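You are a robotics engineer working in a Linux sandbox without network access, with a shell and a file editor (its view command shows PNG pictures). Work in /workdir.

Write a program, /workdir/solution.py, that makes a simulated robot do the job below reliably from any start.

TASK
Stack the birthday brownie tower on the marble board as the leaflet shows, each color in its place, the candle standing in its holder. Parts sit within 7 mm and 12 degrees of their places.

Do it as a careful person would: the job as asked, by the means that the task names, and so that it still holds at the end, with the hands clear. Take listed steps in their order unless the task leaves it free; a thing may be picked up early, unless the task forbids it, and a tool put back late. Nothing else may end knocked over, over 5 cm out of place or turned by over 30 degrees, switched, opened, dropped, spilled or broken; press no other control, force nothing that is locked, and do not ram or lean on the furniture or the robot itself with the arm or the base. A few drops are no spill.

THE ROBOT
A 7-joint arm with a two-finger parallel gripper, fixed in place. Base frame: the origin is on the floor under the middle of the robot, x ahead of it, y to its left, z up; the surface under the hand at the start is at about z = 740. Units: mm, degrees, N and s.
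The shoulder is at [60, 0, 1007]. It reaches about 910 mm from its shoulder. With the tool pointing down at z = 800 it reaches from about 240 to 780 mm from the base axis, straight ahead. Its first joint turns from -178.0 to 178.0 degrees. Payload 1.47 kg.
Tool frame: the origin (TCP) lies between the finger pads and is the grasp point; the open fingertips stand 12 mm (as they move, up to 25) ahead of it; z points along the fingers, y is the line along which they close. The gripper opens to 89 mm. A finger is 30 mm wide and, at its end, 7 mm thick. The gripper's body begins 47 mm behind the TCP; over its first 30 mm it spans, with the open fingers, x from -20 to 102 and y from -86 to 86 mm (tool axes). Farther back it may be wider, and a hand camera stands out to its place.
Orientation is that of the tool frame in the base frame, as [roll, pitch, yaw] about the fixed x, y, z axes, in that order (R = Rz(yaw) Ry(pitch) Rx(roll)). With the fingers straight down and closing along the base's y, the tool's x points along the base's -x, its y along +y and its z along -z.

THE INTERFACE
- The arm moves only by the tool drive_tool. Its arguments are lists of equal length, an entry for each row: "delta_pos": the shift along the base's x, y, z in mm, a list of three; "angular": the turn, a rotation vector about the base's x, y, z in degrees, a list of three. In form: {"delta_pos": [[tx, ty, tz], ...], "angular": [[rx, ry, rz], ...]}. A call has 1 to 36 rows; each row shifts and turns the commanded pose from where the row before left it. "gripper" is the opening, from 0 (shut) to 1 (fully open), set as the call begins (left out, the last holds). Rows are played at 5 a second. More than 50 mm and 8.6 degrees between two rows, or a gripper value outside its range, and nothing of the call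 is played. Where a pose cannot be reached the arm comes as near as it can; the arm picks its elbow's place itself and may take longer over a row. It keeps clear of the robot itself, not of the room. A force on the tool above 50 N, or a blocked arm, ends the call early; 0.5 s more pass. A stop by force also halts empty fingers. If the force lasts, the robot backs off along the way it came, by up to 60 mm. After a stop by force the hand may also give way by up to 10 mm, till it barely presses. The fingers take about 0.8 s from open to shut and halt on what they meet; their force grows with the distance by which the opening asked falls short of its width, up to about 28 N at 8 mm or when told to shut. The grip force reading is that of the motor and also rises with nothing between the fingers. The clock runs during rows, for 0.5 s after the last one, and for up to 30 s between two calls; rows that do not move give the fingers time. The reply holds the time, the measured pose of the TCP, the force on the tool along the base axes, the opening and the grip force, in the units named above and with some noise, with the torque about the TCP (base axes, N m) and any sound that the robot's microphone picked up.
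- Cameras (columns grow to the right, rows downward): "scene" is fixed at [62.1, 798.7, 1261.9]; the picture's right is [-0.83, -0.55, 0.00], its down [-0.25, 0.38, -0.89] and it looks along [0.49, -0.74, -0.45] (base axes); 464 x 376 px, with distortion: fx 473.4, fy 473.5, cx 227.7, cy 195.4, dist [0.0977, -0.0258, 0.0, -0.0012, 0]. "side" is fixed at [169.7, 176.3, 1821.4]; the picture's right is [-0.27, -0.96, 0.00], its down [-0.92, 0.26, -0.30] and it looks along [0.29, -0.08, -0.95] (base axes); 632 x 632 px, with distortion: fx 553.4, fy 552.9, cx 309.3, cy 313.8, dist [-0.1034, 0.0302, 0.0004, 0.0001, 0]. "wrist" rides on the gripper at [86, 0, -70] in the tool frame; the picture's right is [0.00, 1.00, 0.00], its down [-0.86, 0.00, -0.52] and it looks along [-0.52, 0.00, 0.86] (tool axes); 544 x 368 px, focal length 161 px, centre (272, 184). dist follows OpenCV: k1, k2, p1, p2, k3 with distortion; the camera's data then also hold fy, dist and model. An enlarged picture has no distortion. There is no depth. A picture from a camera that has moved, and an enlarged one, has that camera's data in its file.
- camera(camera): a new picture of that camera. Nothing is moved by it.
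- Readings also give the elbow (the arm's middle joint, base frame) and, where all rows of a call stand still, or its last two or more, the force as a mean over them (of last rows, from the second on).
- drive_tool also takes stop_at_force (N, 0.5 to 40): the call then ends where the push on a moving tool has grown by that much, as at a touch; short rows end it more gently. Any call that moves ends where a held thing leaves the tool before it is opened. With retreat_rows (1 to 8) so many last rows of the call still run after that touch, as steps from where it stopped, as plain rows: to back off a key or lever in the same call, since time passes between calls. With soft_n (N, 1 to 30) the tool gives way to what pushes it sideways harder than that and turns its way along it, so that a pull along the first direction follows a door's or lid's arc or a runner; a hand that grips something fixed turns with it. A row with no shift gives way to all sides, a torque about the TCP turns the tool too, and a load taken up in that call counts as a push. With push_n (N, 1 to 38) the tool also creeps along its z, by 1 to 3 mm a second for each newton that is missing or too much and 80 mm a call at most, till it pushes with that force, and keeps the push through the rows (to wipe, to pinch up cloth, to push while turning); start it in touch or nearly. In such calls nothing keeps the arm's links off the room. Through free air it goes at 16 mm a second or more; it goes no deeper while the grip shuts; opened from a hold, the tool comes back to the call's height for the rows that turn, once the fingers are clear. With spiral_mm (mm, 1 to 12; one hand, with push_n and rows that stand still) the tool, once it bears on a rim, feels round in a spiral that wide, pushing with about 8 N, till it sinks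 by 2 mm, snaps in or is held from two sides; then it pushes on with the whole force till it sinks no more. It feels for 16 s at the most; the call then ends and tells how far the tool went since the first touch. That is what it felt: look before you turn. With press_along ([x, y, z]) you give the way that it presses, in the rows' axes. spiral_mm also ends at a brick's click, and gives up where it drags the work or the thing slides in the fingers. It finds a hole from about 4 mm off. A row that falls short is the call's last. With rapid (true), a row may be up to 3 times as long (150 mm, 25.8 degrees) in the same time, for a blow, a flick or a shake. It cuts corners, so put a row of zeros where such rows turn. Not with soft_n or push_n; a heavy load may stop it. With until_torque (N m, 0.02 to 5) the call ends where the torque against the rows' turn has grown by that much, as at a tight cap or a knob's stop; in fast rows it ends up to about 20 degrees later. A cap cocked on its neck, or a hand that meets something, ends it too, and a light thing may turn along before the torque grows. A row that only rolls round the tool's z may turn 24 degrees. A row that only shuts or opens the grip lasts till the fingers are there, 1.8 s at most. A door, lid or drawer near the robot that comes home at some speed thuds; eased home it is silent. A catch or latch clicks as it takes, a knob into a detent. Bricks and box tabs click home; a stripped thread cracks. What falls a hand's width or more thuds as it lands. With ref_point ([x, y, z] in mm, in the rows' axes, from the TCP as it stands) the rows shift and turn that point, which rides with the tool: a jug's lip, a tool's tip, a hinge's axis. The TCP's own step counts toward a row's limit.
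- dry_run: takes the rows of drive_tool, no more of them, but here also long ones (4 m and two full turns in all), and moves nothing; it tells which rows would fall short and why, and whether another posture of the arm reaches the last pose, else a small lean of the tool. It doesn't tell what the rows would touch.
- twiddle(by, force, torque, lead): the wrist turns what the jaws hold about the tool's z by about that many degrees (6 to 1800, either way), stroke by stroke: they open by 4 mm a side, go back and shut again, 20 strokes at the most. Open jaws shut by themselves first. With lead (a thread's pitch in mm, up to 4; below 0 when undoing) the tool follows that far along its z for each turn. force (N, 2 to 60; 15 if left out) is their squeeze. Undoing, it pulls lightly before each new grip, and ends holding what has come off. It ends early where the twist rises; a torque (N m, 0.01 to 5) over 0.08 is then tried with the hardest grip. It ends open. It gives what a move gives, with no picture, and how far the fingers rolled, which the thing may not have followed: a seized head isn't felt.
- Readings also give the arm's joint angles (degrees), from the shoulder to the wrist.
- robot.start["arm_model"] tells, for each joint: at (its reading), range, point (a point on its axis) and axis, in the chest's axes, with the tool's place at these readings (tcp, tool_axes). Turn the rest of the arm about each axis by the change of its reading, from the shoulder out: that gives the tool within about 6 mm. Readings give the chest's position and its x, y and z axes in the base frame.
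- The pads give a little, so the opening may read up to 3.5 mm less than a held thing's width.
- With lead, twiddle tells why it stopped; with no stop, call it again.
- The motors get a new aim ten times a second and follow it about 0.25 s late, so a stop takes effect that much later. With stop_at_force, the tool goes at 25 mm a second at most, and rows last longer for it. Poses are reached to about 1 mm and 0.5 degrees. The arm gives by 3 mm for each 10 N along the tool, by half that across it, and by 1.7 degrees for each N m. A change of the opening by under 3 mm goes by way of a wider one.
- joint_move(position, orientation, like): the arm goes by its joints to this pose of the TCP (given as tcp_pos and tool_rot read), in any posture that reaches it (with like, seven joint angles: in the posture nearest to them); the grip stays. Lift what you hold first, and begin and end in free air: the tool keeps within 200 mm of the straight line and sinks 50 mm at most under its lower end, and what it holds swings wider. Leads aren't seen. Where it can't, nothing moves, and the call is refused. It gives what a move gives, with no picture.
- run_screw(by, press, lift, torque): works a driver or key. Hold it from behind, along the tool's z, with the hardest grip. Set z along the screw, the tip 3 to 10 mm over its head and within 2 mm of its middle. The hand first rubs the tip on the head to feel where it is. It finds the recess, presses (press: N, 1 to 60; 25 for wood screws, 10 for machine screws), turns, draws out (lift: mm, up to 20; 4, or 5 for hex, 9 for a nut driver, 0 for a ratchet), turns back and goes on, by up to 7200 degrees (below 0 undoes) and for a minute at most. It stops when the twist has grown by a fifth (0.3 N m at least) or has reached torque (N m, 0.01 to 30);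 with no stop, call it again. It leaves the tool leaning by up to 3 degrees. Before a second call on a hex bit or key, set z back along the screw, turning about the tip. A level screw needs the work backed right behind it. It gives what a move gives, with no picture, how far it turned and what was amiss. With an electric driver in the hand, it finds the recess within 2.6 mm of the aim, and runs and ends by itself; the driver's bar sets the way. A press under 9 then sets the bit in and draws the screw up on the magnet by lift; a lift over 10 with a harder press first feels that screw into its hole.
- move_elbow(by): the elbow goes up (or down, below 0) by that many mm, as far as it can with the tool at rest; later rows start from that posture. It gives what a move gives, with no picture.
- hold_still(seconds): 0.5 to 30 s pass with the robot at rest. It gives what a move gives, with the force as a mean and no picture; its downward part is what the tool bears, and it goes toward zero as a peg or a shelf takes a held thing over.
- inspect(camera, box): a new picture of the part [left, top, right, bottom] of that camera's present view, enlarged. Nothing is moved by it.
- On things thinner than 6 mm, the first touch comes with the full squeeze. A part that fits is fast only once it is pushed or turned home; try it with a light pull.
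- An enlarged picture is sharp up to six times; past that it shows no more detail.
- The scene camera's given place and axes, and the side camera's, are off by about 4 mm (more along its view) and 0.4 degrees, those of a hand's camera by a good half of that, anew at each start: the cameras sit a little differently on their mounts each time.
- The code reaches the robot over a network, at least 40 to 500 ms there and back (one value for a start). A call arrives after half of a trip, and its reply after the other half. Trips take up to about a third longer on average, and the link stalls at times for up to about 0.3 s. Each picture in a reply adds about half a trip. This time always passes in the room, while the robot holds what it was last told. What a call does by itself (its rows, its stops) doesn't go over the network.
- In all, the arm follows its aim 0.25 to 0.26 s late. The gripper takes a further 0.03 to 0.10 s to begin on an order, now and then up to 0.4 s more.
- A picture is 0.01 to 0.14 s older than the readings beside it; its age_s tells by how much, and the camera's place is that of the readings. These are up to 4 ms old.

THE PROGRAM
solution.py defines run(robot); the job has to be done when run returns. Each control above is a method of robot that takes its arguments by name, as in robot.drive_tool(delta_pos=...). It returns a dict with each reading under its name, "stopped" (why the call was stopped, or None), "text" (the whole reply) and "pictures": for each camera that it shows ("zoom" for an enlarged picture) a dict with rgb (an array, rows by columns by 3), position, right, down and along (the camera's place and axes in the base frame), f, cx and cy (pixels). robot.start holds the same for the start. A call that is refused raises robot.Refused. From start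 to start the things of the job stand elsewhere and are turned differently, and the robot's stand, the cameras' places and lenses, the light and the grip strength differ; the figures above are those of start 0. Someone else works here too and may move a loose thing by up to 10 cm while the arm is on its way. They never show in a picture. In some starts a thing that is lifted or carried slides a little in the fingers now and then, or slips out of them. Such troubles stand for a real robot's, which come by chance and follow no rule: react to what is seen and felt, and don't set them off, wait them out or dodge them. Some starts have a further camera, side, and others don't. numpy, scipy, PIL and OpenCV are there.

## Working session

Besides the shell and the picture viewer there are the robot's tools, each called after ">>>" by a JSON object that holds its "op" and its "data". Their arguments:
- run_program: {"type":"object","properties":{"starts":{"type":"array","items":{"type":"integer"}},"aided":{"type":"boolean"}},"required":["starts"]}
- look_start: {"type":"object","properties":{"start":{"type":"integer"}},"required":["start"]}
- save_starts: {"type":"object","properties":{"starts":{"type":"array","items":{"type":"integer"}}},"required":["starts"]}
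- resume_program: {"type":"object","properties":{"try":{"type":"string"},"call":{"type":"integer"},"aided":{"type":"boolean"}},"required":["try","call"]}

Start 0 reads:
t: 0.0
tcp_pos: [402.3, -228.9, 1048.8]
tool_rot: [180.0, 0.0, 180.0]
contact_force: [-0.2, 0.0, -0.7]
wrist_torque: [0.0, 0.0, 0.03]
gripper_width: 88.6
grasp_force: 0.0
joint angles: [-41.3, -13.2, 6.7, 117.3, 1.6, 75.9, 144.8]
elbow: [52.2, 14.5, 1303.2]
chest position: [0.1, -0.1, 1007.1]
chest axes: [[1.0, 0.0, 0.0], [0.0, 1.0, 0.0], [0.0, 0.0, 1.0]]
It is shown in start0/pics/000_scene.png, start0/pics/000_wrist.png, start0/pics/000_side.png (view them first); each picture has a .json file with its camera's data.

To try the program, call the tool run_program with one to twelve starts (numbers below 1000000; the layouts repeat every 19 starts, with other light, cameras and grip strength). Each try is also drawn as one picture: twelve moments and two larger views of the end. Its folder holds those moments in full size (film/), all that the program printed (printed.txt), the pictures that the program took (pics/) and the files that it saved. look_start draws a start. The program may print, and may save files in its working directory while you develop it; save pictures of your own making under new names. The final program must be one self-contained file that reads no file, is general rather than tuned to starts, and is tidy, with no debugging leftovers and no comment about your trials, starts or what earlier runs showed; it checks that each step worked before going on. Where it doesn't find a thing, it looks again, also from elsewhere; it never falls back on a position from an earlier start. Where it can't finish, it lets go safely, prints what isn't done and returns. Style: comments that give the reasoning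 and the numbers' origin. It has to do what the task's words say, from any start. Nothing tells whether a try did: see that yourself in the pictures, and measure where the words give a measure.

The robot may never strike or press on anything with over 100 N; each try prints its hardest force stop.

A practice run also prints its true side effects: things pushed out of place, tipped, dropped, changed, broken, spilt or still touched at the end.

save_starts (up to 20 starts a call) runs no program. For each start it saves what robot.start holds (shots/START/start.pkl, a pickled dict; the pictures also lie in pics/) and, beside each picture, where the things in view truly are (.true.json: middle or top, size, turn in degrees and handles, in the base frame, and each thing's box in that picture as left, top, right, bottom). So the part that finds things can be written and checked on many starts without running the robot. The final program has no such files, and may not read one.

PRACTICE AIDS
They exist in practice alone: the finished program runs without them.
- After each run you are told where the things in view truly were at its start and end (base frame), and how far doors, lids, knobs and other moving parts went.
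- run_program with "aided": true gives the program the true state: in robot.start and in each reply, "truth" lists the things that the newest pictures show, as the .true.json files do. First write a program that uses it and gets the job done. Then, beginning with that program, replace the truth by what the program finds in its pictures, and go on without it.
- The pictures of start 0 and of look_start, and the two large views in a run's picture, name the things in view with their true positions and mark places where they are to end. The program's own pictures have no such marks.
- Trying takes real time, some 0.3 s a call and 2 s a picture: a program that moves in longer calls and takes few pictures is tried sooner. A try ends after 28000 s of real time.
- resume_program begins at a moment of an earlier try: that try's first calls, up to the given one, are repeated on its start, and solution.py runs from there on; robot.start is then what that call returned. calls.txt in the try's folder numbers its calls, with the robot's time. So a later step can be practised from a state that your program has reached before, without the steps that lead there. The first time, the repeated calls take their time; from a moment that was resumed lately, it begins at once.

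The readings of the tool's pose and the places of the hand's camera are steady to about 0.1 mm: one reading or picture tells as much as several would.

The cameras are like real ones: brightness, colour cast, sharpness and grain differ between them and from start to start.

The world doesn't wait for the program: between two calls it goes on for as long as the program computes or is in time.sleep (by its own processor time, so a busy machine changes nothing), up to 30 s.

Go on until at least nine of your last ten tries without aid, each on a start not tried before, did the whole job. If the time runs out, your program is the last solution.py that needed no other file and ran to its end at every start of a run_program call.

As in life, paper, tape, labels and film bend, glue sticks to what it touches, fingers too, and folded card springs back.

```bash
cd /workdir; ls -laR . | head -50; for f in start0/pics/*.json; do echo $f; cat $f; echo; done; nproc; free -g; python3 -c "import cv2, numpy, scipy; print(cv2.__version__, numpy.__version__, scipy.__version__)"
```

```text
.:
total 16
drwxr-xr-x  4 agent agent 4096 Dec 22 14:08 .
drwxr-xr-x 22 root  root  4096 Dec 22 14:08 ..
drwxr-xr-x  2 agent agent 4096 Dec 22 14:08 pics
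drwxr-xr-x  3 agent agent 4096 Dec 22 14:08 start0

./pics:
total 8
drwxr-xr-x 2 agent agent 4096 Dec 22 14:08 .
drwxr-xr-x 4 agent agent 4096 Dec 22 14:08 ..

./start0:
total 12
drwxr-xr-x 3 agent agent 4096 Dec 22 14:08 .
drwxr-xr-x 4 agent agent 4096 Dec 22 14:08 ..
drwxr-xr-x 2 agent agent 4096 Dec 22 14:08 pics

./start0/pics:
total 1056
drwxr-xr-x 2 agent agent   4096 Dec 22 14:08 .
drwxr-xr-x 3 agent agent   4096 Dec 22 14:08 ..
-rw-r--r-- 1 agent agent    272 Jan  1  1970 000_scene.json
-rw-r--r-- 1 agent agent 259586 Jan  1  1970 000_scene.png
-rw-r--r-- 1 agent agent    275 Jan  1  1970 000_side.json
-rw-r--r-- 1 agent agent 517108 Jan  1  1970 000_side.png
-rw-r--r-- 1 agent agent    193 Jan  1  1970 000_wrist.json
-rw-r--r-- 1 agent agent 276180 Jan  1  1970 000_wrist.png
start0/pics/000_scene.json
{"position": [62.1, 798.7, 1261.9], "right": [-0.8348, -0.5506, 0.0], "down": [-0.2502, 0.3793, -0.8908], "along": [0.4905, -0.7436, -0.4544], "f": 473.4, "cx": 227.7, "cy": 195.4, "fy": 473.5, "dist": [0.0977, -0.0258, 0.0, -0.0012, 0], "model": "radial", "age_s": 0.107}
start0/pics/000_side.json
{"position": [169.7, 176.3, 1821.4], "right": [-0.2707, -0.9627, 0.0], "down": [-0.9185, 0.2582, -0.2996], "along": [0.2884, -0.0811, -0.9541], "f": 553.4, "cx": 309.3, "cy": 313.8, "fy": 552.9, "dist": [-0.1034, 0.0302, 0.0004, 0.0001, 0], "model": "radial", "age_s": 0.115}
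start0/pics/000_wrist.json
{"position": [316.3, -229.8, 1118.2], "right": [-0.0012, 1.0, 0.0013], "down": [0.8558, 0.0004, 0.5173], "along": [0.5173, 0.0017, -0.8558], "f": 161.2, "cx": 272.0, "cy": 184.0, "age_s": 0.11}
2
               total        used        free      shared  buff/cache   available
Mem:               3           0           3           0           0           3
Swap:              0           0           0
4.12.0 2.3.5 1.16.1
```

View /workdir/start0/pics/000_scene.png

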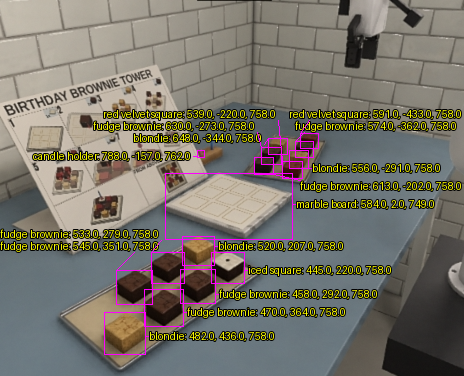

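View /workdir/start0/pics/000_wrist.png

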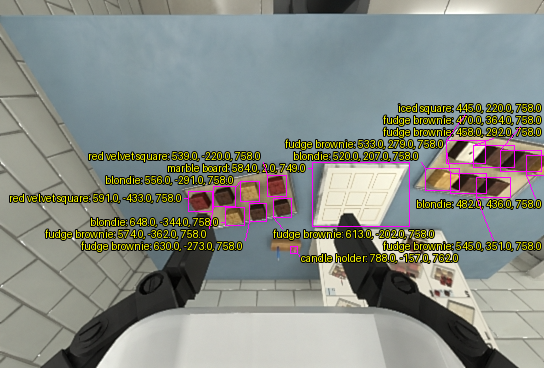

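View /workdir/start0/pics/000_side.png

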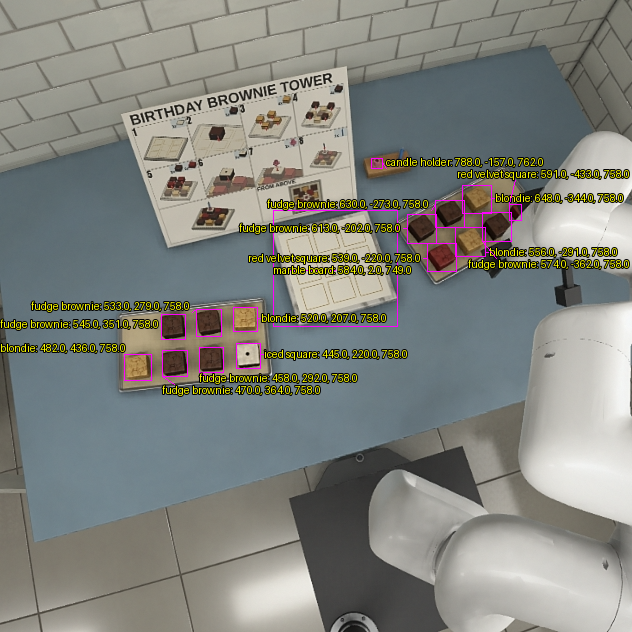

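>>> {"op": "save_starts", "data": {"starts": [0,1,2,3,4,5,6,7,8,9,10,11,12,13,14,15,16,17,18]}}

```text
shots/0: start.pkl, pics/000_scene.true.json, pics/000_wrist.true.json, pics/000_side.true.json
shots/1: start.pkl, pics/000_scene.true.json, pics/000_wrist.true.json, pics/000_side.true.json
shots/2: start.pkl, pics/000_scene.true.json, pics/000_wrist.true.json, pics/000_side.true.json
shots/3: start.pkl, pics/000_scene.true.json, pics/000_wrist.true.json, pics/000_side.true.json
shots/4: start.pkl, pics/000_scene.true.json, pics/000_wrist.true.json, pics/000_side.true.json
shots/5: start.pkl, pics/000_scene.true.json, pics/000_wrist.true.json, pics/000_side.true.json
shots/6: start.pkl, pics/000_scene.true.json, pics/000_wrist.true.json, pics/000_side.true.json
shots/7: start.pkl, pics/000_scene.true.json, pics/000_wrist.true.json, pics/000_side.true.json
shots/8: start.pkl, pics/000_scene.true.json, pics/000_wrist.true.json, pics/000_side.true.json
shots/9: start.pkl, pics/000_scene.true.json, pics/000_wrist.true.json, pics/000_side.true.json
shots/10: start.pkl, pics/000_scene.true.json, pics/000_wrist.true.json, pics/000_side.true.json
shots/11: start.pkl, pics/000_scene.true.json, pics/000_wrist.true.json, pics/000_side.true.json
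shots/12: start.pkl, pics/000_scene.true.json, pics/000_wrist.true.json, pics/000_side.true.json
shots/13: start.pkl, pics/000_scene.true.json, pics/000_wrist.true.json, pics/000_side.true.json
shots/14: start.pkl, pics/000_scene.true.json, pics/000_wrist.true.json, pics/000_side.true.json
shots/15: start.pkl, pics/000_scene.true.json, pics/000_wrist.true.json, pics/000_side.true.json
shots/16: start.pkl, pics/000_scene.true.json, pics/000_wrist.true.json, pics/000_side.true.json
shots/17: start.pkl, pics/000_scene.true.json, pics/000_wrist.true.json, pics/000_side.true.json
shots/18: start.pkl, pics/000_scene.true.json, pics/000_wrist.true.json, pics/000_side.true.json
```

```bash
cd /workdir; ls -R shots | head -40; cat shots/0/pics/*side*.true.json; python3 -c "
import pickle
d=pickle.load(open('shots/0/start.pkl','rb'))
for k,v in d.items():
    if k=='pictures':
        for c,p in v.items(): print(c,{a:(b if a!='rgb' else b.shape) for a,b in p.items()})
    else: print(k,v)
"
```

```text
shots:
0
1
10
11
12
13
14
15
16
17
18
2
3
4
5
6
7
8
9

shots/0:
pics
start.pkl

shots/0/pics:
000_scene.json
000_scene.png
000_scene.true.json
000_side.json
000_side.png
000_side.true.json
000_wrist.json
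000_wrist.png
000_wrist.true.json

shots/1:
pics
start.pkl

{"time_s": 0.0, "things": [{"name": "marble board", "centre": [584.0, 2.0, 749.0], "size": [210.0, 210.0, 18.0], "yaw": -91.0, "tilt": 0, "foot_top_z": [740.0, 758.0], "box": [273, 210, 397, 326]}, {"name": "fudge brownie", "centre": [458.0, 292.0, 758.0], "size": [42.0, 42.0, 28.0], "yaw": -101.0, "tilt": 0, "foot_top_z": [744.0, 772.0], "box": [199, 347, 223, 372]}, {"name": "blondie", "centre": [648.0, -344.0, 758.0], "size": [42.0, 42.0, 28.0], "yaw": -76.0, "tilt": 0, "foot_top_z": [744.0, 772.0], "box": [462, 185, 491, 213]}, {"name": "blondie", "centre": [482.0, 436.0, 758.0], "size": [42.0, 42.0, 28.0], "yaw": -98.0, "tilt": 0, "foot_top_z": [744.0, 772.0], "box": [124, 354, 151, 380]}, {"name": "blondie", "centre": [556.0, -291.0, 758.0], "size": [42.0, 42.0, 28.0], "yaw": -79.0, "tilt": 0, "foot_top_z": [744.0, 772.0], "box": [455, 227, 485, 256]}, {"name": "blondie", "centre": [520.0, 207.0, 758.0], "size": [42.0, 42.0, 28.0], "yaw": -103.0, "tilt": 0, "foot_top_z": [744.0, 772.0], "box": [233, 307, 257, 331]}, {"name": "fudge brownie", "centre": [613.0, -202.0, 758.0], "size": [42.0, 42.0, 28.0], "yaw": -73.0, "tilt": 0, "foot_top_z": [744.0, 772.0], "box": [407, 214, 436, 243]}, {"name": "fudge brownie", "centre": [545.0, 351.0, 758.0], "size": [42.0, 42.0, 28.0], "yaw": -98.0, "tilt": 0, "foot_top_z": [744.0, 772.0], "box": [161, 314, 185, 339]}, {"name": "fudge brownie", "centre": [574.0, -362.0, 758.0], "size": [42.0, 42.0, 28.0], "yaw": -76.0, "tilt": 0, "foot_top_z": [744.0, 772.0], "box": [482, 212, 511, 241]}, {"name": "fudge brownie", "centre": [470.0, 364.0, 758.0], "size": [42.0, 42.0, 28.0], "yaw": -96.0, "tilt": 0, "foot_top_z": [744.0, 772.0], "box": [162, 350, 187, 376]}, {"name": "red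 velvet square", "centre": [591.0, -433.0, 758.0], "size": [42.0, 42.0, 28.0], "yaw": -76.0, "tilt": 0, "foot_top_z": [744.0, 772.0], "box": [509, 204, 521, 220]}, {"name": "fudge brownie", "centre": [533.0, 279.0, 758.0], "size": [42.0, 42.0, 28.0], "yaw": -95.0, "tilt": 0, "foot_top_z": [744.0, 772.0], "box": [196, 309, 221, 336]}, {"name": "fudge brownie", "centre": [630.0, -273.0, 758.0], "size": [42.0, 42.0, 28.0], "yaw": -79.0, "tilt": 0, "foot_top_z": [744.0, 772.0], "box": [435, 200, 464, 227]}, {"name": "red velvet square", "centre": [539.0, -220.0, 758.0], "size": [42.0, 42.0, 28.0], "yaw": -76.0, "tilt": 0, "foot_top_z": [744.0, 772.0], "box": [427, 243, 456, 271]}, {"name": "iced square", "centre": [445.0, 220.0, 758.0], "size": [42.0, 42.0, 28.0], "yaw": -100.0, "tilt": 0, "foot_top_z": [744.0, 772.0], "box": [236, 343, 260, 368]}, {"name": "candle holder", "centre": [788.0, -157.0, 762.0], "size": [22.0, 22.0, 30.0], "yaw": -93.0, "tilt": 0, "foot_top_z": [747.0, 777.0], "box": [371, 158, 382, 168]}]}stopped None
text t: 0.0
tcp_pos: [402.3, -228.9, 1048.8]
tool_rot: [180.0, 0.0, 180.0]
contact_force: [-0.2, 0.0, -0.7]
wrist_torque: [0.0, 0.0, 0.03]
gripper_width: 88.6
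grasp_force: 0.0
joint angles: [-41.3, -13.2, 6.7, 117.3, 1.6, 75.9, 144.8]
elbow: [52.2, 14.5, 1303.2]
chest position: [0.1, -0.1, 1007.1]
chest axes: [[1.0, 0.0, 0.0], [0.0, 1.0, 0.0], [0.0, 0.0, 1.0]]
t 0.0
tcp_pos [402.3, -228.9, 1048.8]
tool_rot [180.0, 0.0, 180.0]
contact_force [-0.2, 0.0, -0.7]
wrist_torque [0.0, 0.0, 0.03]
gripper_width 88.6
grasp_force 0.0
joint angles [-41.3, -13.2, 6.7, 117.3, 1.6, 75.9, 144.8]
elbow [52.2, 14.5, 1303.2]
chest position [0.1, -0.1, 1007.1]
chest axes [[1.0, 0.0, 0.0], [0.0, 1.0, 0.0], [0.0, 0.0, 1.0]]
scene {'position': array([  62.1,  798.7, 1261.9]), 'right': array([-0.8348, -0.5506,  0.    ]), 'down': array([-0.2502,  0.3793, -0.8908]), 'along': array([ 0.4905, -0.7436, -0.4544]), 'f': 473.4, 'cx': 227.7, 'cy': 195.4, 'fy': 473.5, 'dist': array([ 0.0977, -0.0258,  0.    , -0.0012,  0.    ]), 'model': 'radial', 'age_s': 0.107, 'rgb': (376, 464, 3)}
wrist {'position': array([ 316.3, -229.8, 1118.2]), 'right': array([-0.0012,  1.    ,  0.0013]), 'down': array([8.558e-01, 4.000e-04, 5.173e-01]), 'along': array([ 0.5173,  0.0017, -0.8558]), 'f': 161.2, 'cx': 272.0, 'cy': 184.0, 'age_s': 0.11, 'rgb': (368, 544, 3)}
side {'position': array([ 169.7,  176.3, 1821.4]), 'right': array([-0.2707, -0.9627,  0.    ]), 'down': array([-0.9185,  0.2582, -0.2996]), 'along': array([ 0.2884, -0.0811, -0.9541]), 'f': 553.4, 'cx': 309.3, 'cy': 313.8, 'fy': 552.9, 'dist': array([-1.034e-01,  3.020e-02,  4.000e-04,  1.000e-04,  0.000e+00]), 'model': 'radial', 'age_s': 0.115, 'rgb': (632, 632, 3)}
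arm_model {'at': [-41.35, -13.21, 6.74, 117.27, 1.59, 75.85, 144.82], 'range': [[-175.0, 175.0], [-116.0, 118.0], [-175.0, 175.0], [-3.0, 181.0], [-175.0, 175.0], [-95.0, 178.0], [-175.0, 175.0]], 'point': [[60.0, 0.0, 0.0], [60.0, 0.0, 0.0], [9.7, 44.2, 285.2], [51.9, 15.3, 297.2], [340.1, -185.1, 288.6], [340.1, -185.1, 288.6], [402.2, -228.9, 191.6]], 'axis': [[0.0, 0.0, 1.0], [0.6606, 0.7507, 0.0], [-0.1716, 0.151, 0.9735], [0.5702, 0.8211, -0.0268], [0.7927, -0.5585, -0.2443], [0.576, 0.8175, 0.0001], [0.0001, 0.0001, -1.0]], 'slides': [False, False, False, False, False, False, False], 'tcp': [402.3, -228.9, 41.8], 'tool_axes': [[-1.0, -0.0001, -0.0001], [-0.0001, 1.0, 0.0001], [0.0001, 0.0001, -1.0]]}
```

```bash
cd /workdir; cat > sheet.py <<'E'
import pickle, numpy as np, cv2, json
from PIL import Image
for cam in ['scene','side','wrist']:
    ims=[]
    for s in range(19):
        d=pickle.load(open(f'shots/{s}/start.pkl','rb'))
        p=d['pictures'].get(cam)
        if cam=='scene': print(s,d['tcp_pos'],d['tool_rot'],d['chest position'],{c:(np.round(q['position']).tolist(),q['rgb'].shape[:2],q['f'],q.get('model')) for c,q in d['pictures'].items()})
        im=np.zeros((10,10,3),np.uint8) if p is None else p['rgb']
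        W=480;H={'scene':380,'side':480,'wrist':330}[cam]
        k=min(W/im.shape[1],H/im.shape[0])
        im=cv2.resize(im,None,fx=k,fy=k,interpolation=cv2.INTER_AREA)
        c=np.zeros((H,W,3),np.uint8); c[:im.shape[0],:im.shape[1]]=im[:H,:W]
        cv2.putText(c,str(s),(5,25),0,0.9,(255,255,0),2)
        ims.append(c)
    ims.append(np.zeros_like(c))
    Image.fromarray(np.vstack([np.hstack(ims[i*4:i*4+4]) for i in range(5)])).save(f'/tmp/sheet_{cam}.png')
E
python3 sheet.py
python3 - <<'E'
import json,glob
for s in range(19):
    th={}
    for f in glob.glob(f'/workdir/shots/{s}/pics/*.true.json'):
        for t in json.load(open(f))['things']:
            th[(t['name'],tuple(t['centre']))]=t
    from collections import Counter
    print(s,dict(Counter(k[0] for k in th)))
    for k,t in th.items():
        if t['name'] not in('fudge brownie','blondie','red velvet square'): print('    ',{a:b for a,b in t.items() if a!='box'})
    print('    ',set(tuple(t['size']) for k,t in th.items() if t['name'] in('fudge brownie','blondie','red velvet square')))
E
```

```text
0 [402.3, -228.9, 1048.8] [180.0, 0.0, 180.0] [0.1, -0.1, 1007.1] {'scene': ([62.0, 799.0, 1262.0], (376, 464), 473.4, 'radial'), 'wrist': ([316.0, -230.0, 1118.0], (368, 544), 161.2, None), 'side': ([170.0, 176.0, 1821.0], (632, 632), 553.4, 'radial')}
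1 [446.0, 63.3, 1083.2] [180.0, 0.0, 180.0] [-0.1, -0.0, 1007.0] {'scene': ([-81.0, 724.0, 1109.0], (376, 464), 513.1, 'radial'), 'wrist': ([360.0, 62.0, 1152.0], (368, 544), 161.2, None), 'side': ([285.0, 40.0, 1865.0], (632, 632), 498.9, 'radial')}
2 [443.6, 131.4, 986.4] [180.0, 0.0, 180.0] [0.1, -0.0, 1006.9] {'scene': ([-92.0, -646.0, 1244.0], (376, 464), 411.3, 'radial'), 'wrist': ([358.0, 132.0, 1056.0], (368, 544), 161.2, None), 'side': ([178.0, 157.0, 2158.0], (632, 632), 717.5, 'radial')}
3 [453.9, 281.4, 984.8] [-180.0, 0.0, -180.0] [-0.1, 0.1, 1006.8] {'scene': ([76.0, 1155.0, 1256.0], (376, 464), 513.1, 'radial'), 'wrist': ([368.0, 283.0, 1054.0], (368, 544), 161.2, None), 'side': ([300.0, -280.0, 1800.0], (632, 632), 609.5, 'radial')}
4 [343.6, -318.0, 1037.3] [-180.0, 0.0, 180.0] [0.0, 0.1, 1007.0] {'scene': ([71.0, 750.0, 1267.0], (376, 464), 437.3, 'radial'), 'wrist': ([258.0, -317.0, 1107.0], (368, 544), 161.2, None), 'side': ([366.0, 110.0, 1858.0], (632, 632), 539.7, 'radial')}
5 [452.8, -96.9, 1012.1] [-180.0, 0.0, -179.9] [-0.1, -0.1, 1007.1] {'scene': ([343.0, 852.0, 1295.0], (376, 464), 428.2, 'radial'), 'wrist': ([367.0, -98.0, 1081.0], (368, 544), 161.2, None), 'side': ([292.0, -199.0, 1822.0], (632, 632), 561.4, 'radial')}
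6 [437.3, -151.9, 1015.6] [-180.0, 0.0, -179.9] [0.1, -0.2, 1007.0] {'scene': ([-38.0, 680.0, 1274.0], (376, 464), 494.9, 'radial'), 'wrist': ([352.0, -152.0, 1085.0], (368, 544), 161.2, None), 'side': ([208.0, -293.0, 2144.0], (632, 632), 757.9, 'radial')}
7 [458.5, -65.8, 1037.4] [-180.0, 0.0, -179.9] [-0.1, -0.0, 1006.9] {'scene': ([-112.0, 666.0, 1094.0], (376, 464), 513.1, 'radial'), 'wrist': ([373.0, -66.0, 1107.0], (368, 544), 161.2, None), 'side': ([72.0, 21.0, 2147.0], (632, 632), 672.2, 'radial')}
8 [448.5, 78.1, 1076.0] [180.0, 0.0, 180.0] [0.1, 0.1, 1006.9] {'scene': ([-29.0, -662.0, 1192.0], (376, 464), 423.9, 'radial'), 'wrist': ([363.0, 79.0, 1145.0], (368, 544), 161.2, None), 'side': ([652.0, -19.0, 1849.0], (632, 632), 524.8, 'radial')}
9 [451.7, 100.8, 1018.5] [-180.0, 0.0, 180.0] [0.0, 0.1, 1006.9] {'scene': ([-108.0, 596.0, 1088.0], (376, 464), 395.1, 'radial'), 'wrist': ([366.0, 102.0, 1087.0], (368, 544), 161.2, None), 'side': ([419.0, -354.0, 1766.0], (632, 632), 477.2, 'radial')}
10 [451.7, -102.3, 1059.8] [-180.0, 0.0, -179.9] [0.1, 0.0, 1007.1] {'scene': ([-20.0, 704.0, 1290.0], (376, 464), 444.8, 'radial'), 'wrist': ([366.0, -103.0, 1129.0], (368, 544), 161.2, None), 'side': ([628.0, -65.0, 1868.0], (632, 632), 526.9, 'radial')}
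11 [408.2, -129.2, 1068.3] [180.0, 0.0, -179.9] [0.1, 0.1, 1006.9] {'scene': ([-164.0, 599.0, 1177.0], (376, 464), 465.9, 'radial'), 'wrist': ([323.0, -130.0, 1138.0], (368, 544), 161.2, None), 'side': ([341.0, -174.0, 1830.0], (632, 632), 501.5, 'radial')}
12 [389.9, 226.4, 1050.6] [180.0, 0.0, -180.0] [0.0, 0.0, 1007.1] {'scene': ([74.0, 727.0, 1272.0], (376, 464), 424.1, 'radial'), 'wrist': ([304.0, 227.0, 1120.0], (368, 544), 161.2, None), 'side': ([278.0, -237.0, 1783.0], (632, 632), 566.4, 'radial')}
13 [433.5, 16.7, 1021.9] [180.0, 0.0, 180.0] [0.1, 0.0, 1007.0] {'scene': ([-22.0, 685.0, 1299.0], (376, 464), 437.9, 'radial'), 'wrist': ([349.0, 18.0, 1091.0], (368, 544), 161.2, None), 'side': ([299.0, -111.0, 1842.0], (632, 632), 566.5, 'radial')}
14 [455.7, 278.0, 1024.8] [180.0, 0.0, 180.0] [-0.0, -0.1, 1007.0] {'scene': ([-7.0, -741.0, 1077.0], (376, 464), 423.2, 'radial'), 'wrist': ([371.0, 278.0, 1094.0], (368, 544), 161.2, None), 'side': ([638.0, -215.0, 1873.0], (632, 632), 533.7, 'radial')}
15 [452.4, -283.5, 1014.8] [180.0, 0.1, -179.9] [0.1, -0.1, 1007.2] {'scene': ([229.0, 838.0, 1089.0], (376, 464), 484.3, 'radial'), 'wrist': ([366.0, -285.0, 1084.0], (368, 544), 161.2, None), 'side': ([322.0, 121.0, 1803.0], (632, 632), 507.6, 'radial')}
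16 [448.3, 78.3, 990.6] [-180.0, 0.0, -180.0] [-0.0, -0.0, 1007.2] {'scene': ([-2.0, 1122.0, 1354.0], (376, 464), 513.1, 'radial'), 'wrist': ([362.0, 78.0, 1060.0], (368, 544), 161.2, None), 'side': ([477.0, 7.0, 1894.0], (632, 632), 552.8, 'radial')}
17 [446.7, 122.4, 1020.4] [-180.0, 0.0, -180.0] [-0.1, 0.1, 1007.0] {'scene': ([62.0, -727.0, 1219.0], (376, 464), 449.6, 'radial'), 'wrist': ([360.0, 123.0, 1089.0], (368, 544), 161.2, None), 'side': ([643.0, -100.0, 1862.0], (632, 632), 534.7, 'radial')}
18 [330.4, 242.1, 987.7] [180.0, 0.0, 180.0] [0.0, -0.1, 1006.8] {'scene': ([-124.0, -540.0, 1257.0], (376, 464), 387.9, 'radial'), 'wrist': ([246.0, 242.0, 1057.0], (368, 544), 161.2, None), 'side': ([474.0, -174.0, 1846.0], (632, 632), 490.6, 'radial')}
0 {'marble board': 1, 'fudge brownie': 7, 'blondie': 4, 'red velvet square': 2, 'iced square': 1, 'candle holder': 1}
     {'name': 'marble board', 'centre': [584.0, 2.0, 749.0], 'size': [210.0, 210.0, 18.0], 'yaw': -91.0, 'tilt': 0, 'foot_top_z': [740.0, 758.0]}
     {'name': 'iced square', 'centre': [445.0, 220.0, 758.0], 'size': [42.0, 42.0, 28.0], 'yaw': -100.0, 'tilt': 0, 'foot_top_z': [744.0, 772.0]}
     {'name': 'candle holder', 'centre': [788.0, -157.0, 762.0], 'size': [22.0, 22.0, 30.0], 'yaw': -93.0, 'tilt': 0, 'foot_top_z': [747.0, 777.0]}
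     {(42.0, 42.0, 28.0)}
1 {'marble board': 1, 'fudge brownie': 7, 'blondie': 4, 'red velvet square': 2, 'iced square': 1, 'candle holder': 1}
     {'name': 'marble board', 'centre': [587.0, -4.0, 749.0], 'size': [210.0, 210.0, 18.0], 'yaw': -90.0, 'tilt': 0, 'foot_top_z': [740.0, 758.0]}
     {'name': 'iced square', 'centre': [503.0, 207.0, 758.0], 'size': [42.0, 42.0, 28.0], 'yaw': -89.0, 'tilt': 0, 'foot_top_z': [744.0, 772.0]}
     {'name': 'candle holder', 'centre': [802.0, -156.0, 762.0], 'size': [22.0, 22.0, 30.0], 'yaw': -64.0, 'tilt': 0, 'foot_top_z': [747.0, 777.0]}
     {(42.0, 42.0, 28.0)}
2 {'marble board': 1, 'fudge brownie': 7, 'blondie': 4, 'red velvet square': 2, 'iced square': 1, 'candle holder': 1}
     {'name': 'marble board', 'centre': [653.0, 7.0, 749.0], 'size': [210.0, 210.0, 18.0], 'yaw': -92.0, 'tilt': 0, 'foot_top_z': [740.0, 758.0]}
     {'name': 'iced square', 'centre': [581.0, 180.0, 758.0], 'size': [42.0, 42.0, 28.0], 'yaw': -83.0, 'tilt': 0, 'foot_top_z': [744.0, 772.0]}
     {'name': 'candle holder', 'centre': [800.0, -154.0, 762.0], 'size': [22.0, 22.0, 30.0], 'yaw': -101.0, 'tilt': 0, 'foot_top_z': [747.0, 777.0]}
     {(42.0, 42.0, 28.0)}
3 {'marble board': 1, 'fudge brownie': 7, 'blondie': 4, 'red velvet square': 2, 'iced square': 1, 'candle holder': 1}
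     {'name': 'marble board', 'centre': [618.0, 16.0, 749.0], 'size': [210.0, 210.0, 18.0], 'yaw': -88.0, 'tilt': 0, 'foot_top_z': [740.0, 758.0]}
     {'name': 'iced square', 'centre': [560.0, 204.0, 758.0], 'size': [42.0, 42.0, 28.0], 'yaw': -72.0, 'tilt': 0, 'foot_top_z': [744.0, 772.0]}
     {'name': 'candle holder', 'centre': [834.0, -131.0, 762.0], 'size': [22.0, 22.0, 30.0], 'yaw': -95.0, 'tilt': 0, 'foot_top_z': [747.0, 777.0]}
     {(42.0, 42.0, 28.0)}
4 {'marble board': 1, 'fudge brownie': 7, 'blondie': 4, 'red velvet square': 2, 'iced square': 1, 'candle holder': 1}
     {'name': 'marble board', 'centre': [607.0, 6.0, 749.0], 'size': [210.0, 210.0, 18.0], 'yaw': -95.0, 'tilt': 0, 'foot_top_z': [740.0, 758.0]}
     {'name': 'iced square', 'centre': [524.0, 193.0, 758.0], 'size': [42.0, 42.0, 28.0], 'yaw': -90.0, 'tilt': 0, 'foot_top_z': [744.0, 772.0]}
     {'name': 'candle holder', 'centre': [731.0, -206.0, 762.0], 'size': [22.0, 22.0, 30.0], 'yaw': -95.0, 'tilt': 0, 'foot_top_z': [747.0, 777.0]}
     {(42.0, 42.0, 28.0)}
5 {'marble board': 1, 'fudge brownie': 7, 'blondie': 4, 'red velvet square': 2, 'iced square': 1, 'candle holder': 1}
     {'name': 'marble board', 'centre': [573.0, 8.0, 749.0], 'size': [210.0, 210.0, 18.0], 'yaw': -92.0, 'tilt': 0, 'foot_top_z': [740.0, 758.0]}
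     {'name': 'iced square', 'centre': [558.0, 217.0, 758.0], 'size': [42.0, 42.0, 28.0], 'yaw': -88.0, 'tilt': 0, 'foot_top_z': [744.0, 772.0]}
     {'name': 'candle holder', 'centre': [794.0, -146.0, 762.0], 'size': [22.0, 22.0, 30.0], 'yaw': -113.0, 'tilt': 0, 'foot_top_z': [747.0, 777.0]}
     {(42.0, 42.0, 28.0)}
6 {'marble board': 1, 'fudge brownie': 7, 'blondie': 4, 'red velvet square': 2, 'iced square': 1, 'candle holder': 1}
     {'name': 'marble board', 'centre': [582.0, 0.0, 749.0], 'size': [210.0, 210.0, 18.0], 'yaw': -100.0, 'tilt': 0, 'foot_top_z': [740.0, 758.0]}
     {'name': 'iced square', 'centre': [582.0, 225.0, 758.0], 'size': [42.0, 42.0, 28.0], 'yaw': -67.0, 'tilt': 0, 'foot_top_z': [744.0, 772.0]}
     {'name': 'candle holder', 'centre': [707.0, -209.0, 762.0], 'size': [22.0, 22.0, 30.0], 'yaw': -80.0, 'tilt': 0, 'foot_top_z': [747.0, 777.0]}
     {(42.0, 42.0, 28.0)}
7 {'marble board': 1, 'fudge brownie': 7, 'blondie': 4, 'red velvet square': 2, 'iced square': 1, 'candle holder': 1}
     {'name': 'marble board', 'centre': [607.0, -2.0, 749.0], 'size': [210.0, 210.0, 18.0], 'yaw': -95.0, 'tilt': 0, 'foot_top_z': [740.0, 758.0]}
     {'name': 'iced square', 'centre': [539.0, 194.0, 758.0], 'size': [42.0, 42.0, 28.0], 'yaw': -81.0, 'tilt': 0, 'foot_top_z': [744.0, 772.0]}
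     {'name': 'candle holder', 'centre': [769.0, -113.0, 762.0], 'size': [22.0, 22.0, 30.0], 'yaw': -99.0, 'tilt': 0, 'foot_top_z': [747.0, 777.0]}
     {(42.0, 42.0, 28.0)}
8 {'marble board': 1, 'fudge brownie': 7, 'blondie': 4, 'red velvet square': 2, 'iced square': 1, 'candle holder': 1}
     {'name': 'marble board', 'centre': [642.0, 9.0, 749.0], 'size': [210.0, 210.0, 18.0], 'yaw': -85.0, 'tilt': 0, 'foot_top_z': [740.0, 758.0]}
     {'name': 'iced square', 'centre': [521.0, 243.0, 758.0], 'size': [42.0, 42.0, 28.0], 'yaw': -114.0, 'tilt': 0, 'foot_top_z': [744.0, 772.0]}
     {'name': 'candle holder', 'centre': [753.0, -164.0, 762.0], 'size': [22.0, 22.0, 30.0], 'yaw': -120.0, 'tilt': 0, 'foot_top_z': [747.0, 777.0]}
     {(42.0, 42.0, 28.0)}
9 {'marble board': 1, 'fudge brownie': 7, 'blondie': 4, 'red velvet square': 2, 'iced square': 1, 'candle holder': 1}
     {'name': 'marble board', 'centre': [598.0, 14.0, 749.0], 'size': [210.0, 210.0, 18.0], 'yaw': -93.0, 'tilt': 0, 'foot_top_z': [740.0, 758.0]}
     {'name': 'iced square', 'centre': [609.0, 193.0, 758.0], 'size': [42.0, 42.0, 28.0], 'yaw': -79.0, 'tilt': 0, 'foot_top_z': [744.0, 772.0]}
     {'name': 'candle holder', 'centre': [700.0, -145.0, 762.0], 'size': [22.0, 22.0, 30.0], 'yaw': -74.0, 'tilt': 0, 'foot_top_z': [747.0, 777.0]}
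     {(42.0, 42.0, 28.0)}
10 {'marble board': 1, 'fudge brownie': 7, 'blondie': 4, 'red velvet square': 2, 'iced square': 1, 'candle holder': 1}
     {'name': 'marble board', 'centre': [575.0, -4.0, 749.0], 'size': [210.0, 210.0, 18.0], 'yaw': -88.0, 'tilt': 0, 'foot_top_z': [740.0, 758.0]}
     {'name': 'iced square', 'centre': [526.0, 180.0, 758.0], 'size': [42.0, 42.0, 28.0], 'yaw': -69.0, 'tilt': 0, 'foot_top_z': [744.0, 772.0]}
     {'name': 'candle holder', 'centre': [751.0, -178.0, 762.0], 'size': [22.0, 22.0, 30.0], 'yaw': -65.0, 'tilt': 0, 'foot_top_z': [747.0, 777.0]}
     {(42.0, 42.0, 28.0)}
11 {'marble board': 1, 'fudge brownie': 7, 'blondie': 4, 'red velvet square': 2, 'iced square': 1, 'candle holder': 1}
     {'name': 'marble board', 'centre': [582.0, 2.0, 749.0], 'size': [210.0, 210.0, 18.0], 'yaw': -83.0, 'tilt': 0, 'foot_top_z': [740.0, 758.0]}
     {'name': 'iced square', 'centre': [429.0, 212.0, 758.0], 'size': [42.0, 42.0, 28.0], 'yaw': -107.0, 'tilt': 0, 'foot_top_z': [744.0, 772.0]}
     {'name': 'candle holder', 'centre': [770.0, -123.0, 762.0], 'size': [22.0, 22.0, 30.0], 'yaw': -118.0, 'tilt': 0, 'foot_top_z': [747.0, 777.0]}
     {(42.0, 42.0, 28.0)}
12 {'marble board': 1, 'fudge brownie': 7, 'blondie': 4, 'red velvet square': 2, 'iced square': 1, 'candle holder': 1}
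     {'name': 'marble board', 'centre': [629.0, 18.0, 749.0], 'size': [210.0, 210.0, 18.0], 'yaw': -88.0, 'tilt': 0, 'foot_top_z': [740.0, 758.0]}
     {'name': 'iced square', 'centre': [635.0, 202.0, 758.0], 'size': [42.0, 42.0, 28.0], 'yaw': -72.0, 'tilt': 0, 'foot_top_z': [744.0, 772.0]}
     {'name': 'candle holder', 'centre': [767.0, -167.0, 762.0], 'size': [22.0, 22.0, 30.0], 'yaw': -73.0, 'tilt': 0, 'foot_top_z': [747.0, 777.0]}
     {(42.0, 42.0, 28.0)}
13 {'marble board': 1, 'fudge brownie': 7, 'blondie': 4, 'red velvet square': 2, 'iced square': 1, 'candle holder': 1}
     {'name': 'marble board', 'centre': [629.0, 12.0, 749.0], 'size': [210.0, 210.0, 18.0], 'yaw': -86.0, 'tilt': 0, 'foot_top_z': [740.0, 758.0]}
     {'name': 'iced square', 'centre': [587.0, 208.0, 758.0], 'size': [42.0, 42.0, 28.0], 'yaw': -80.0, 'tilt': 0, 'foot_top_z': [744.0, 772.0]}
     {'name': 'candle holder', 'centre': [715.0, -157.0, 762.0], 'size': [22.0, 22.0, 30.0], 'yaw': -56.0, 'tilt': 0, 'foot_top_z': [747.0, 777.0]}
     {(42.0, 42.0, 28.0)}
14 {'marble board': 1, 'fudge brownie': 7, 'blondie': 4, 'red velvet square': 2, 'iced square': 1, 'candle holder': 1}
     {'name': 'marble board', 'centre': [578.0, -6.0, 749.0], 'size': [210.0, 210.0, 18.0], 'yaw': -93.0, 'tilt': 0, 'foot_top_z': [740.0, 758.0]}
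     {'name': 'iced square', 'centre': [580.0, 222.0, 758.0], 'size': [42.0, 42.0, 28.0], 'yaw': -84.0, 'tilt': 0, 'foot_top_z': [744.0, 772.0]}
     {'name': 'candle holder', 'centre': [872.0, -45.0, 762.0], 'size': [22.0, 22.0, 30.0], 'yaw': -101.0, 'tilt': 0, 'foot_top_z': [747.0, 777.0]}
     {(42.0, 42.0, 28.0)}
15 {'marble board': 1, 'fudge brownie': 7, 'blondie': 4, 'red velvet square': 2, 'iced square': 1, 'candle holder': 1}
     {'name': 'marble board', 'centre': [618.0, 20.0, 749.0], 'size': [210.0, 210.0, 18.0], 'yaw': -89.0, 'tilt': 0, 'foot_top_z': [740.0, 758.0]}
     {'name': 'iced square', 'centre': [646.0, 194.0, 758.0], 'size': [42.0, 42.0, 28.0], 'yaw': -80.0, 'tilt': 0, 'foot_top_z': [744.0, 772.0]}
     {'name': 'candle holder', 'centre': [703.0, -218.0, 762.0], 'size': [22.0, 22.0, 30.0], 'yaw': -92.0, 'tilt': 0, 'foot_top_z': [747.0, 777.0]}
     {(42.0, 42.0, 28.0)}
16 {'marble board': 1, 'fudge brownie': 7, 'blondie': 4, 'red velvet square': 2, 'iced square': 1, 'candle holder': 1}
     {'name': 'marble board', 'centre': [585.0, -5.0, 749.0], 'size': [210.0, 210.0, 18.0], 'yaw': -80.0, 'tilt': 0, 'foot_top_z': [740.0, 758.0]}
     {'name': 'iced square', 'centre': [521.0, 216.0, 758.0], 'size': [42.0, 42.0, 28.0], 'yaw': -104.0, 'tilt': 0, 'foot_top_z': [744.0, 772.0]}
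     {'name': 'candle holder', 'centre': [789.0, -101.0, 762.0], 'size': [22.0, 22.0, 30.0], 'yaw': -103.0, 'tilt': 0, 'foot_top_z': [747.0, 777.0]}
     {(42.0, 42.0, 28.0)}
17 {'marble board': 1, 'fudge brownie': 7, 'blondie': 4, 'red velvet square': 2, 'iced square': 1, 'candle holder': 1}
     {'name': 'marble board', 'centre': [596.0, 8.0, 749.0], 'size': [210.0, 210.0, 18.0], 'yaw': -92.0, 'tilt': 0, 'foot_top_z': [740.0, 758.0]}
     {'name': 'iced square', 'centre': [608.0, 227.0, 758.0], 'size': [42.0, 42.0, 28.0], 'yaw': -86.0, 'tilt': 0, 'foot_top_z': [744.0, 772.0]}
     {'name': 'candle holder', 'centre': [863.0, -82.0, 762.0], 'size': [22.0, 22.0, 30.0], 'yaw': -112.0, 'tilt': 0, 'foot_top_z': [747.0, 777.0]}
     {(42.0, 42.0, 28.0)}
18 {'marble board': 1, 'fudge brownie': 7, 'blondie': 4, 'red velvet square': 2, 'iced square': 1, 'candle holder': 1}
     {'name': 'marble board', 'centre': [570.0, 14.0, 749.0], 'size': [210.0, 210.0, 18.0], 'yaw': -91.0, 'tilt': 0, 'foot_top_z': [740.0, 758.0]}
     {'name': 'iced square', 'centre': [551.0, 244.0, 758.0], 'size': [42.0, 42.0, 28.0], 'yaw': -105.0, 'tilt': 0, 'foot_top_z': [744.0, 772.0]}
     {'name': 'candle holder', 'centre': [778.0, -176.0, 762.0], 'size': [22.0, 22.0, 30.0], 'yaw': -69.0, 'tilt': 0, 'foot_top_z': [747.0, 777.0]}
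     {(42.0, 42.0, 28.0)}
```

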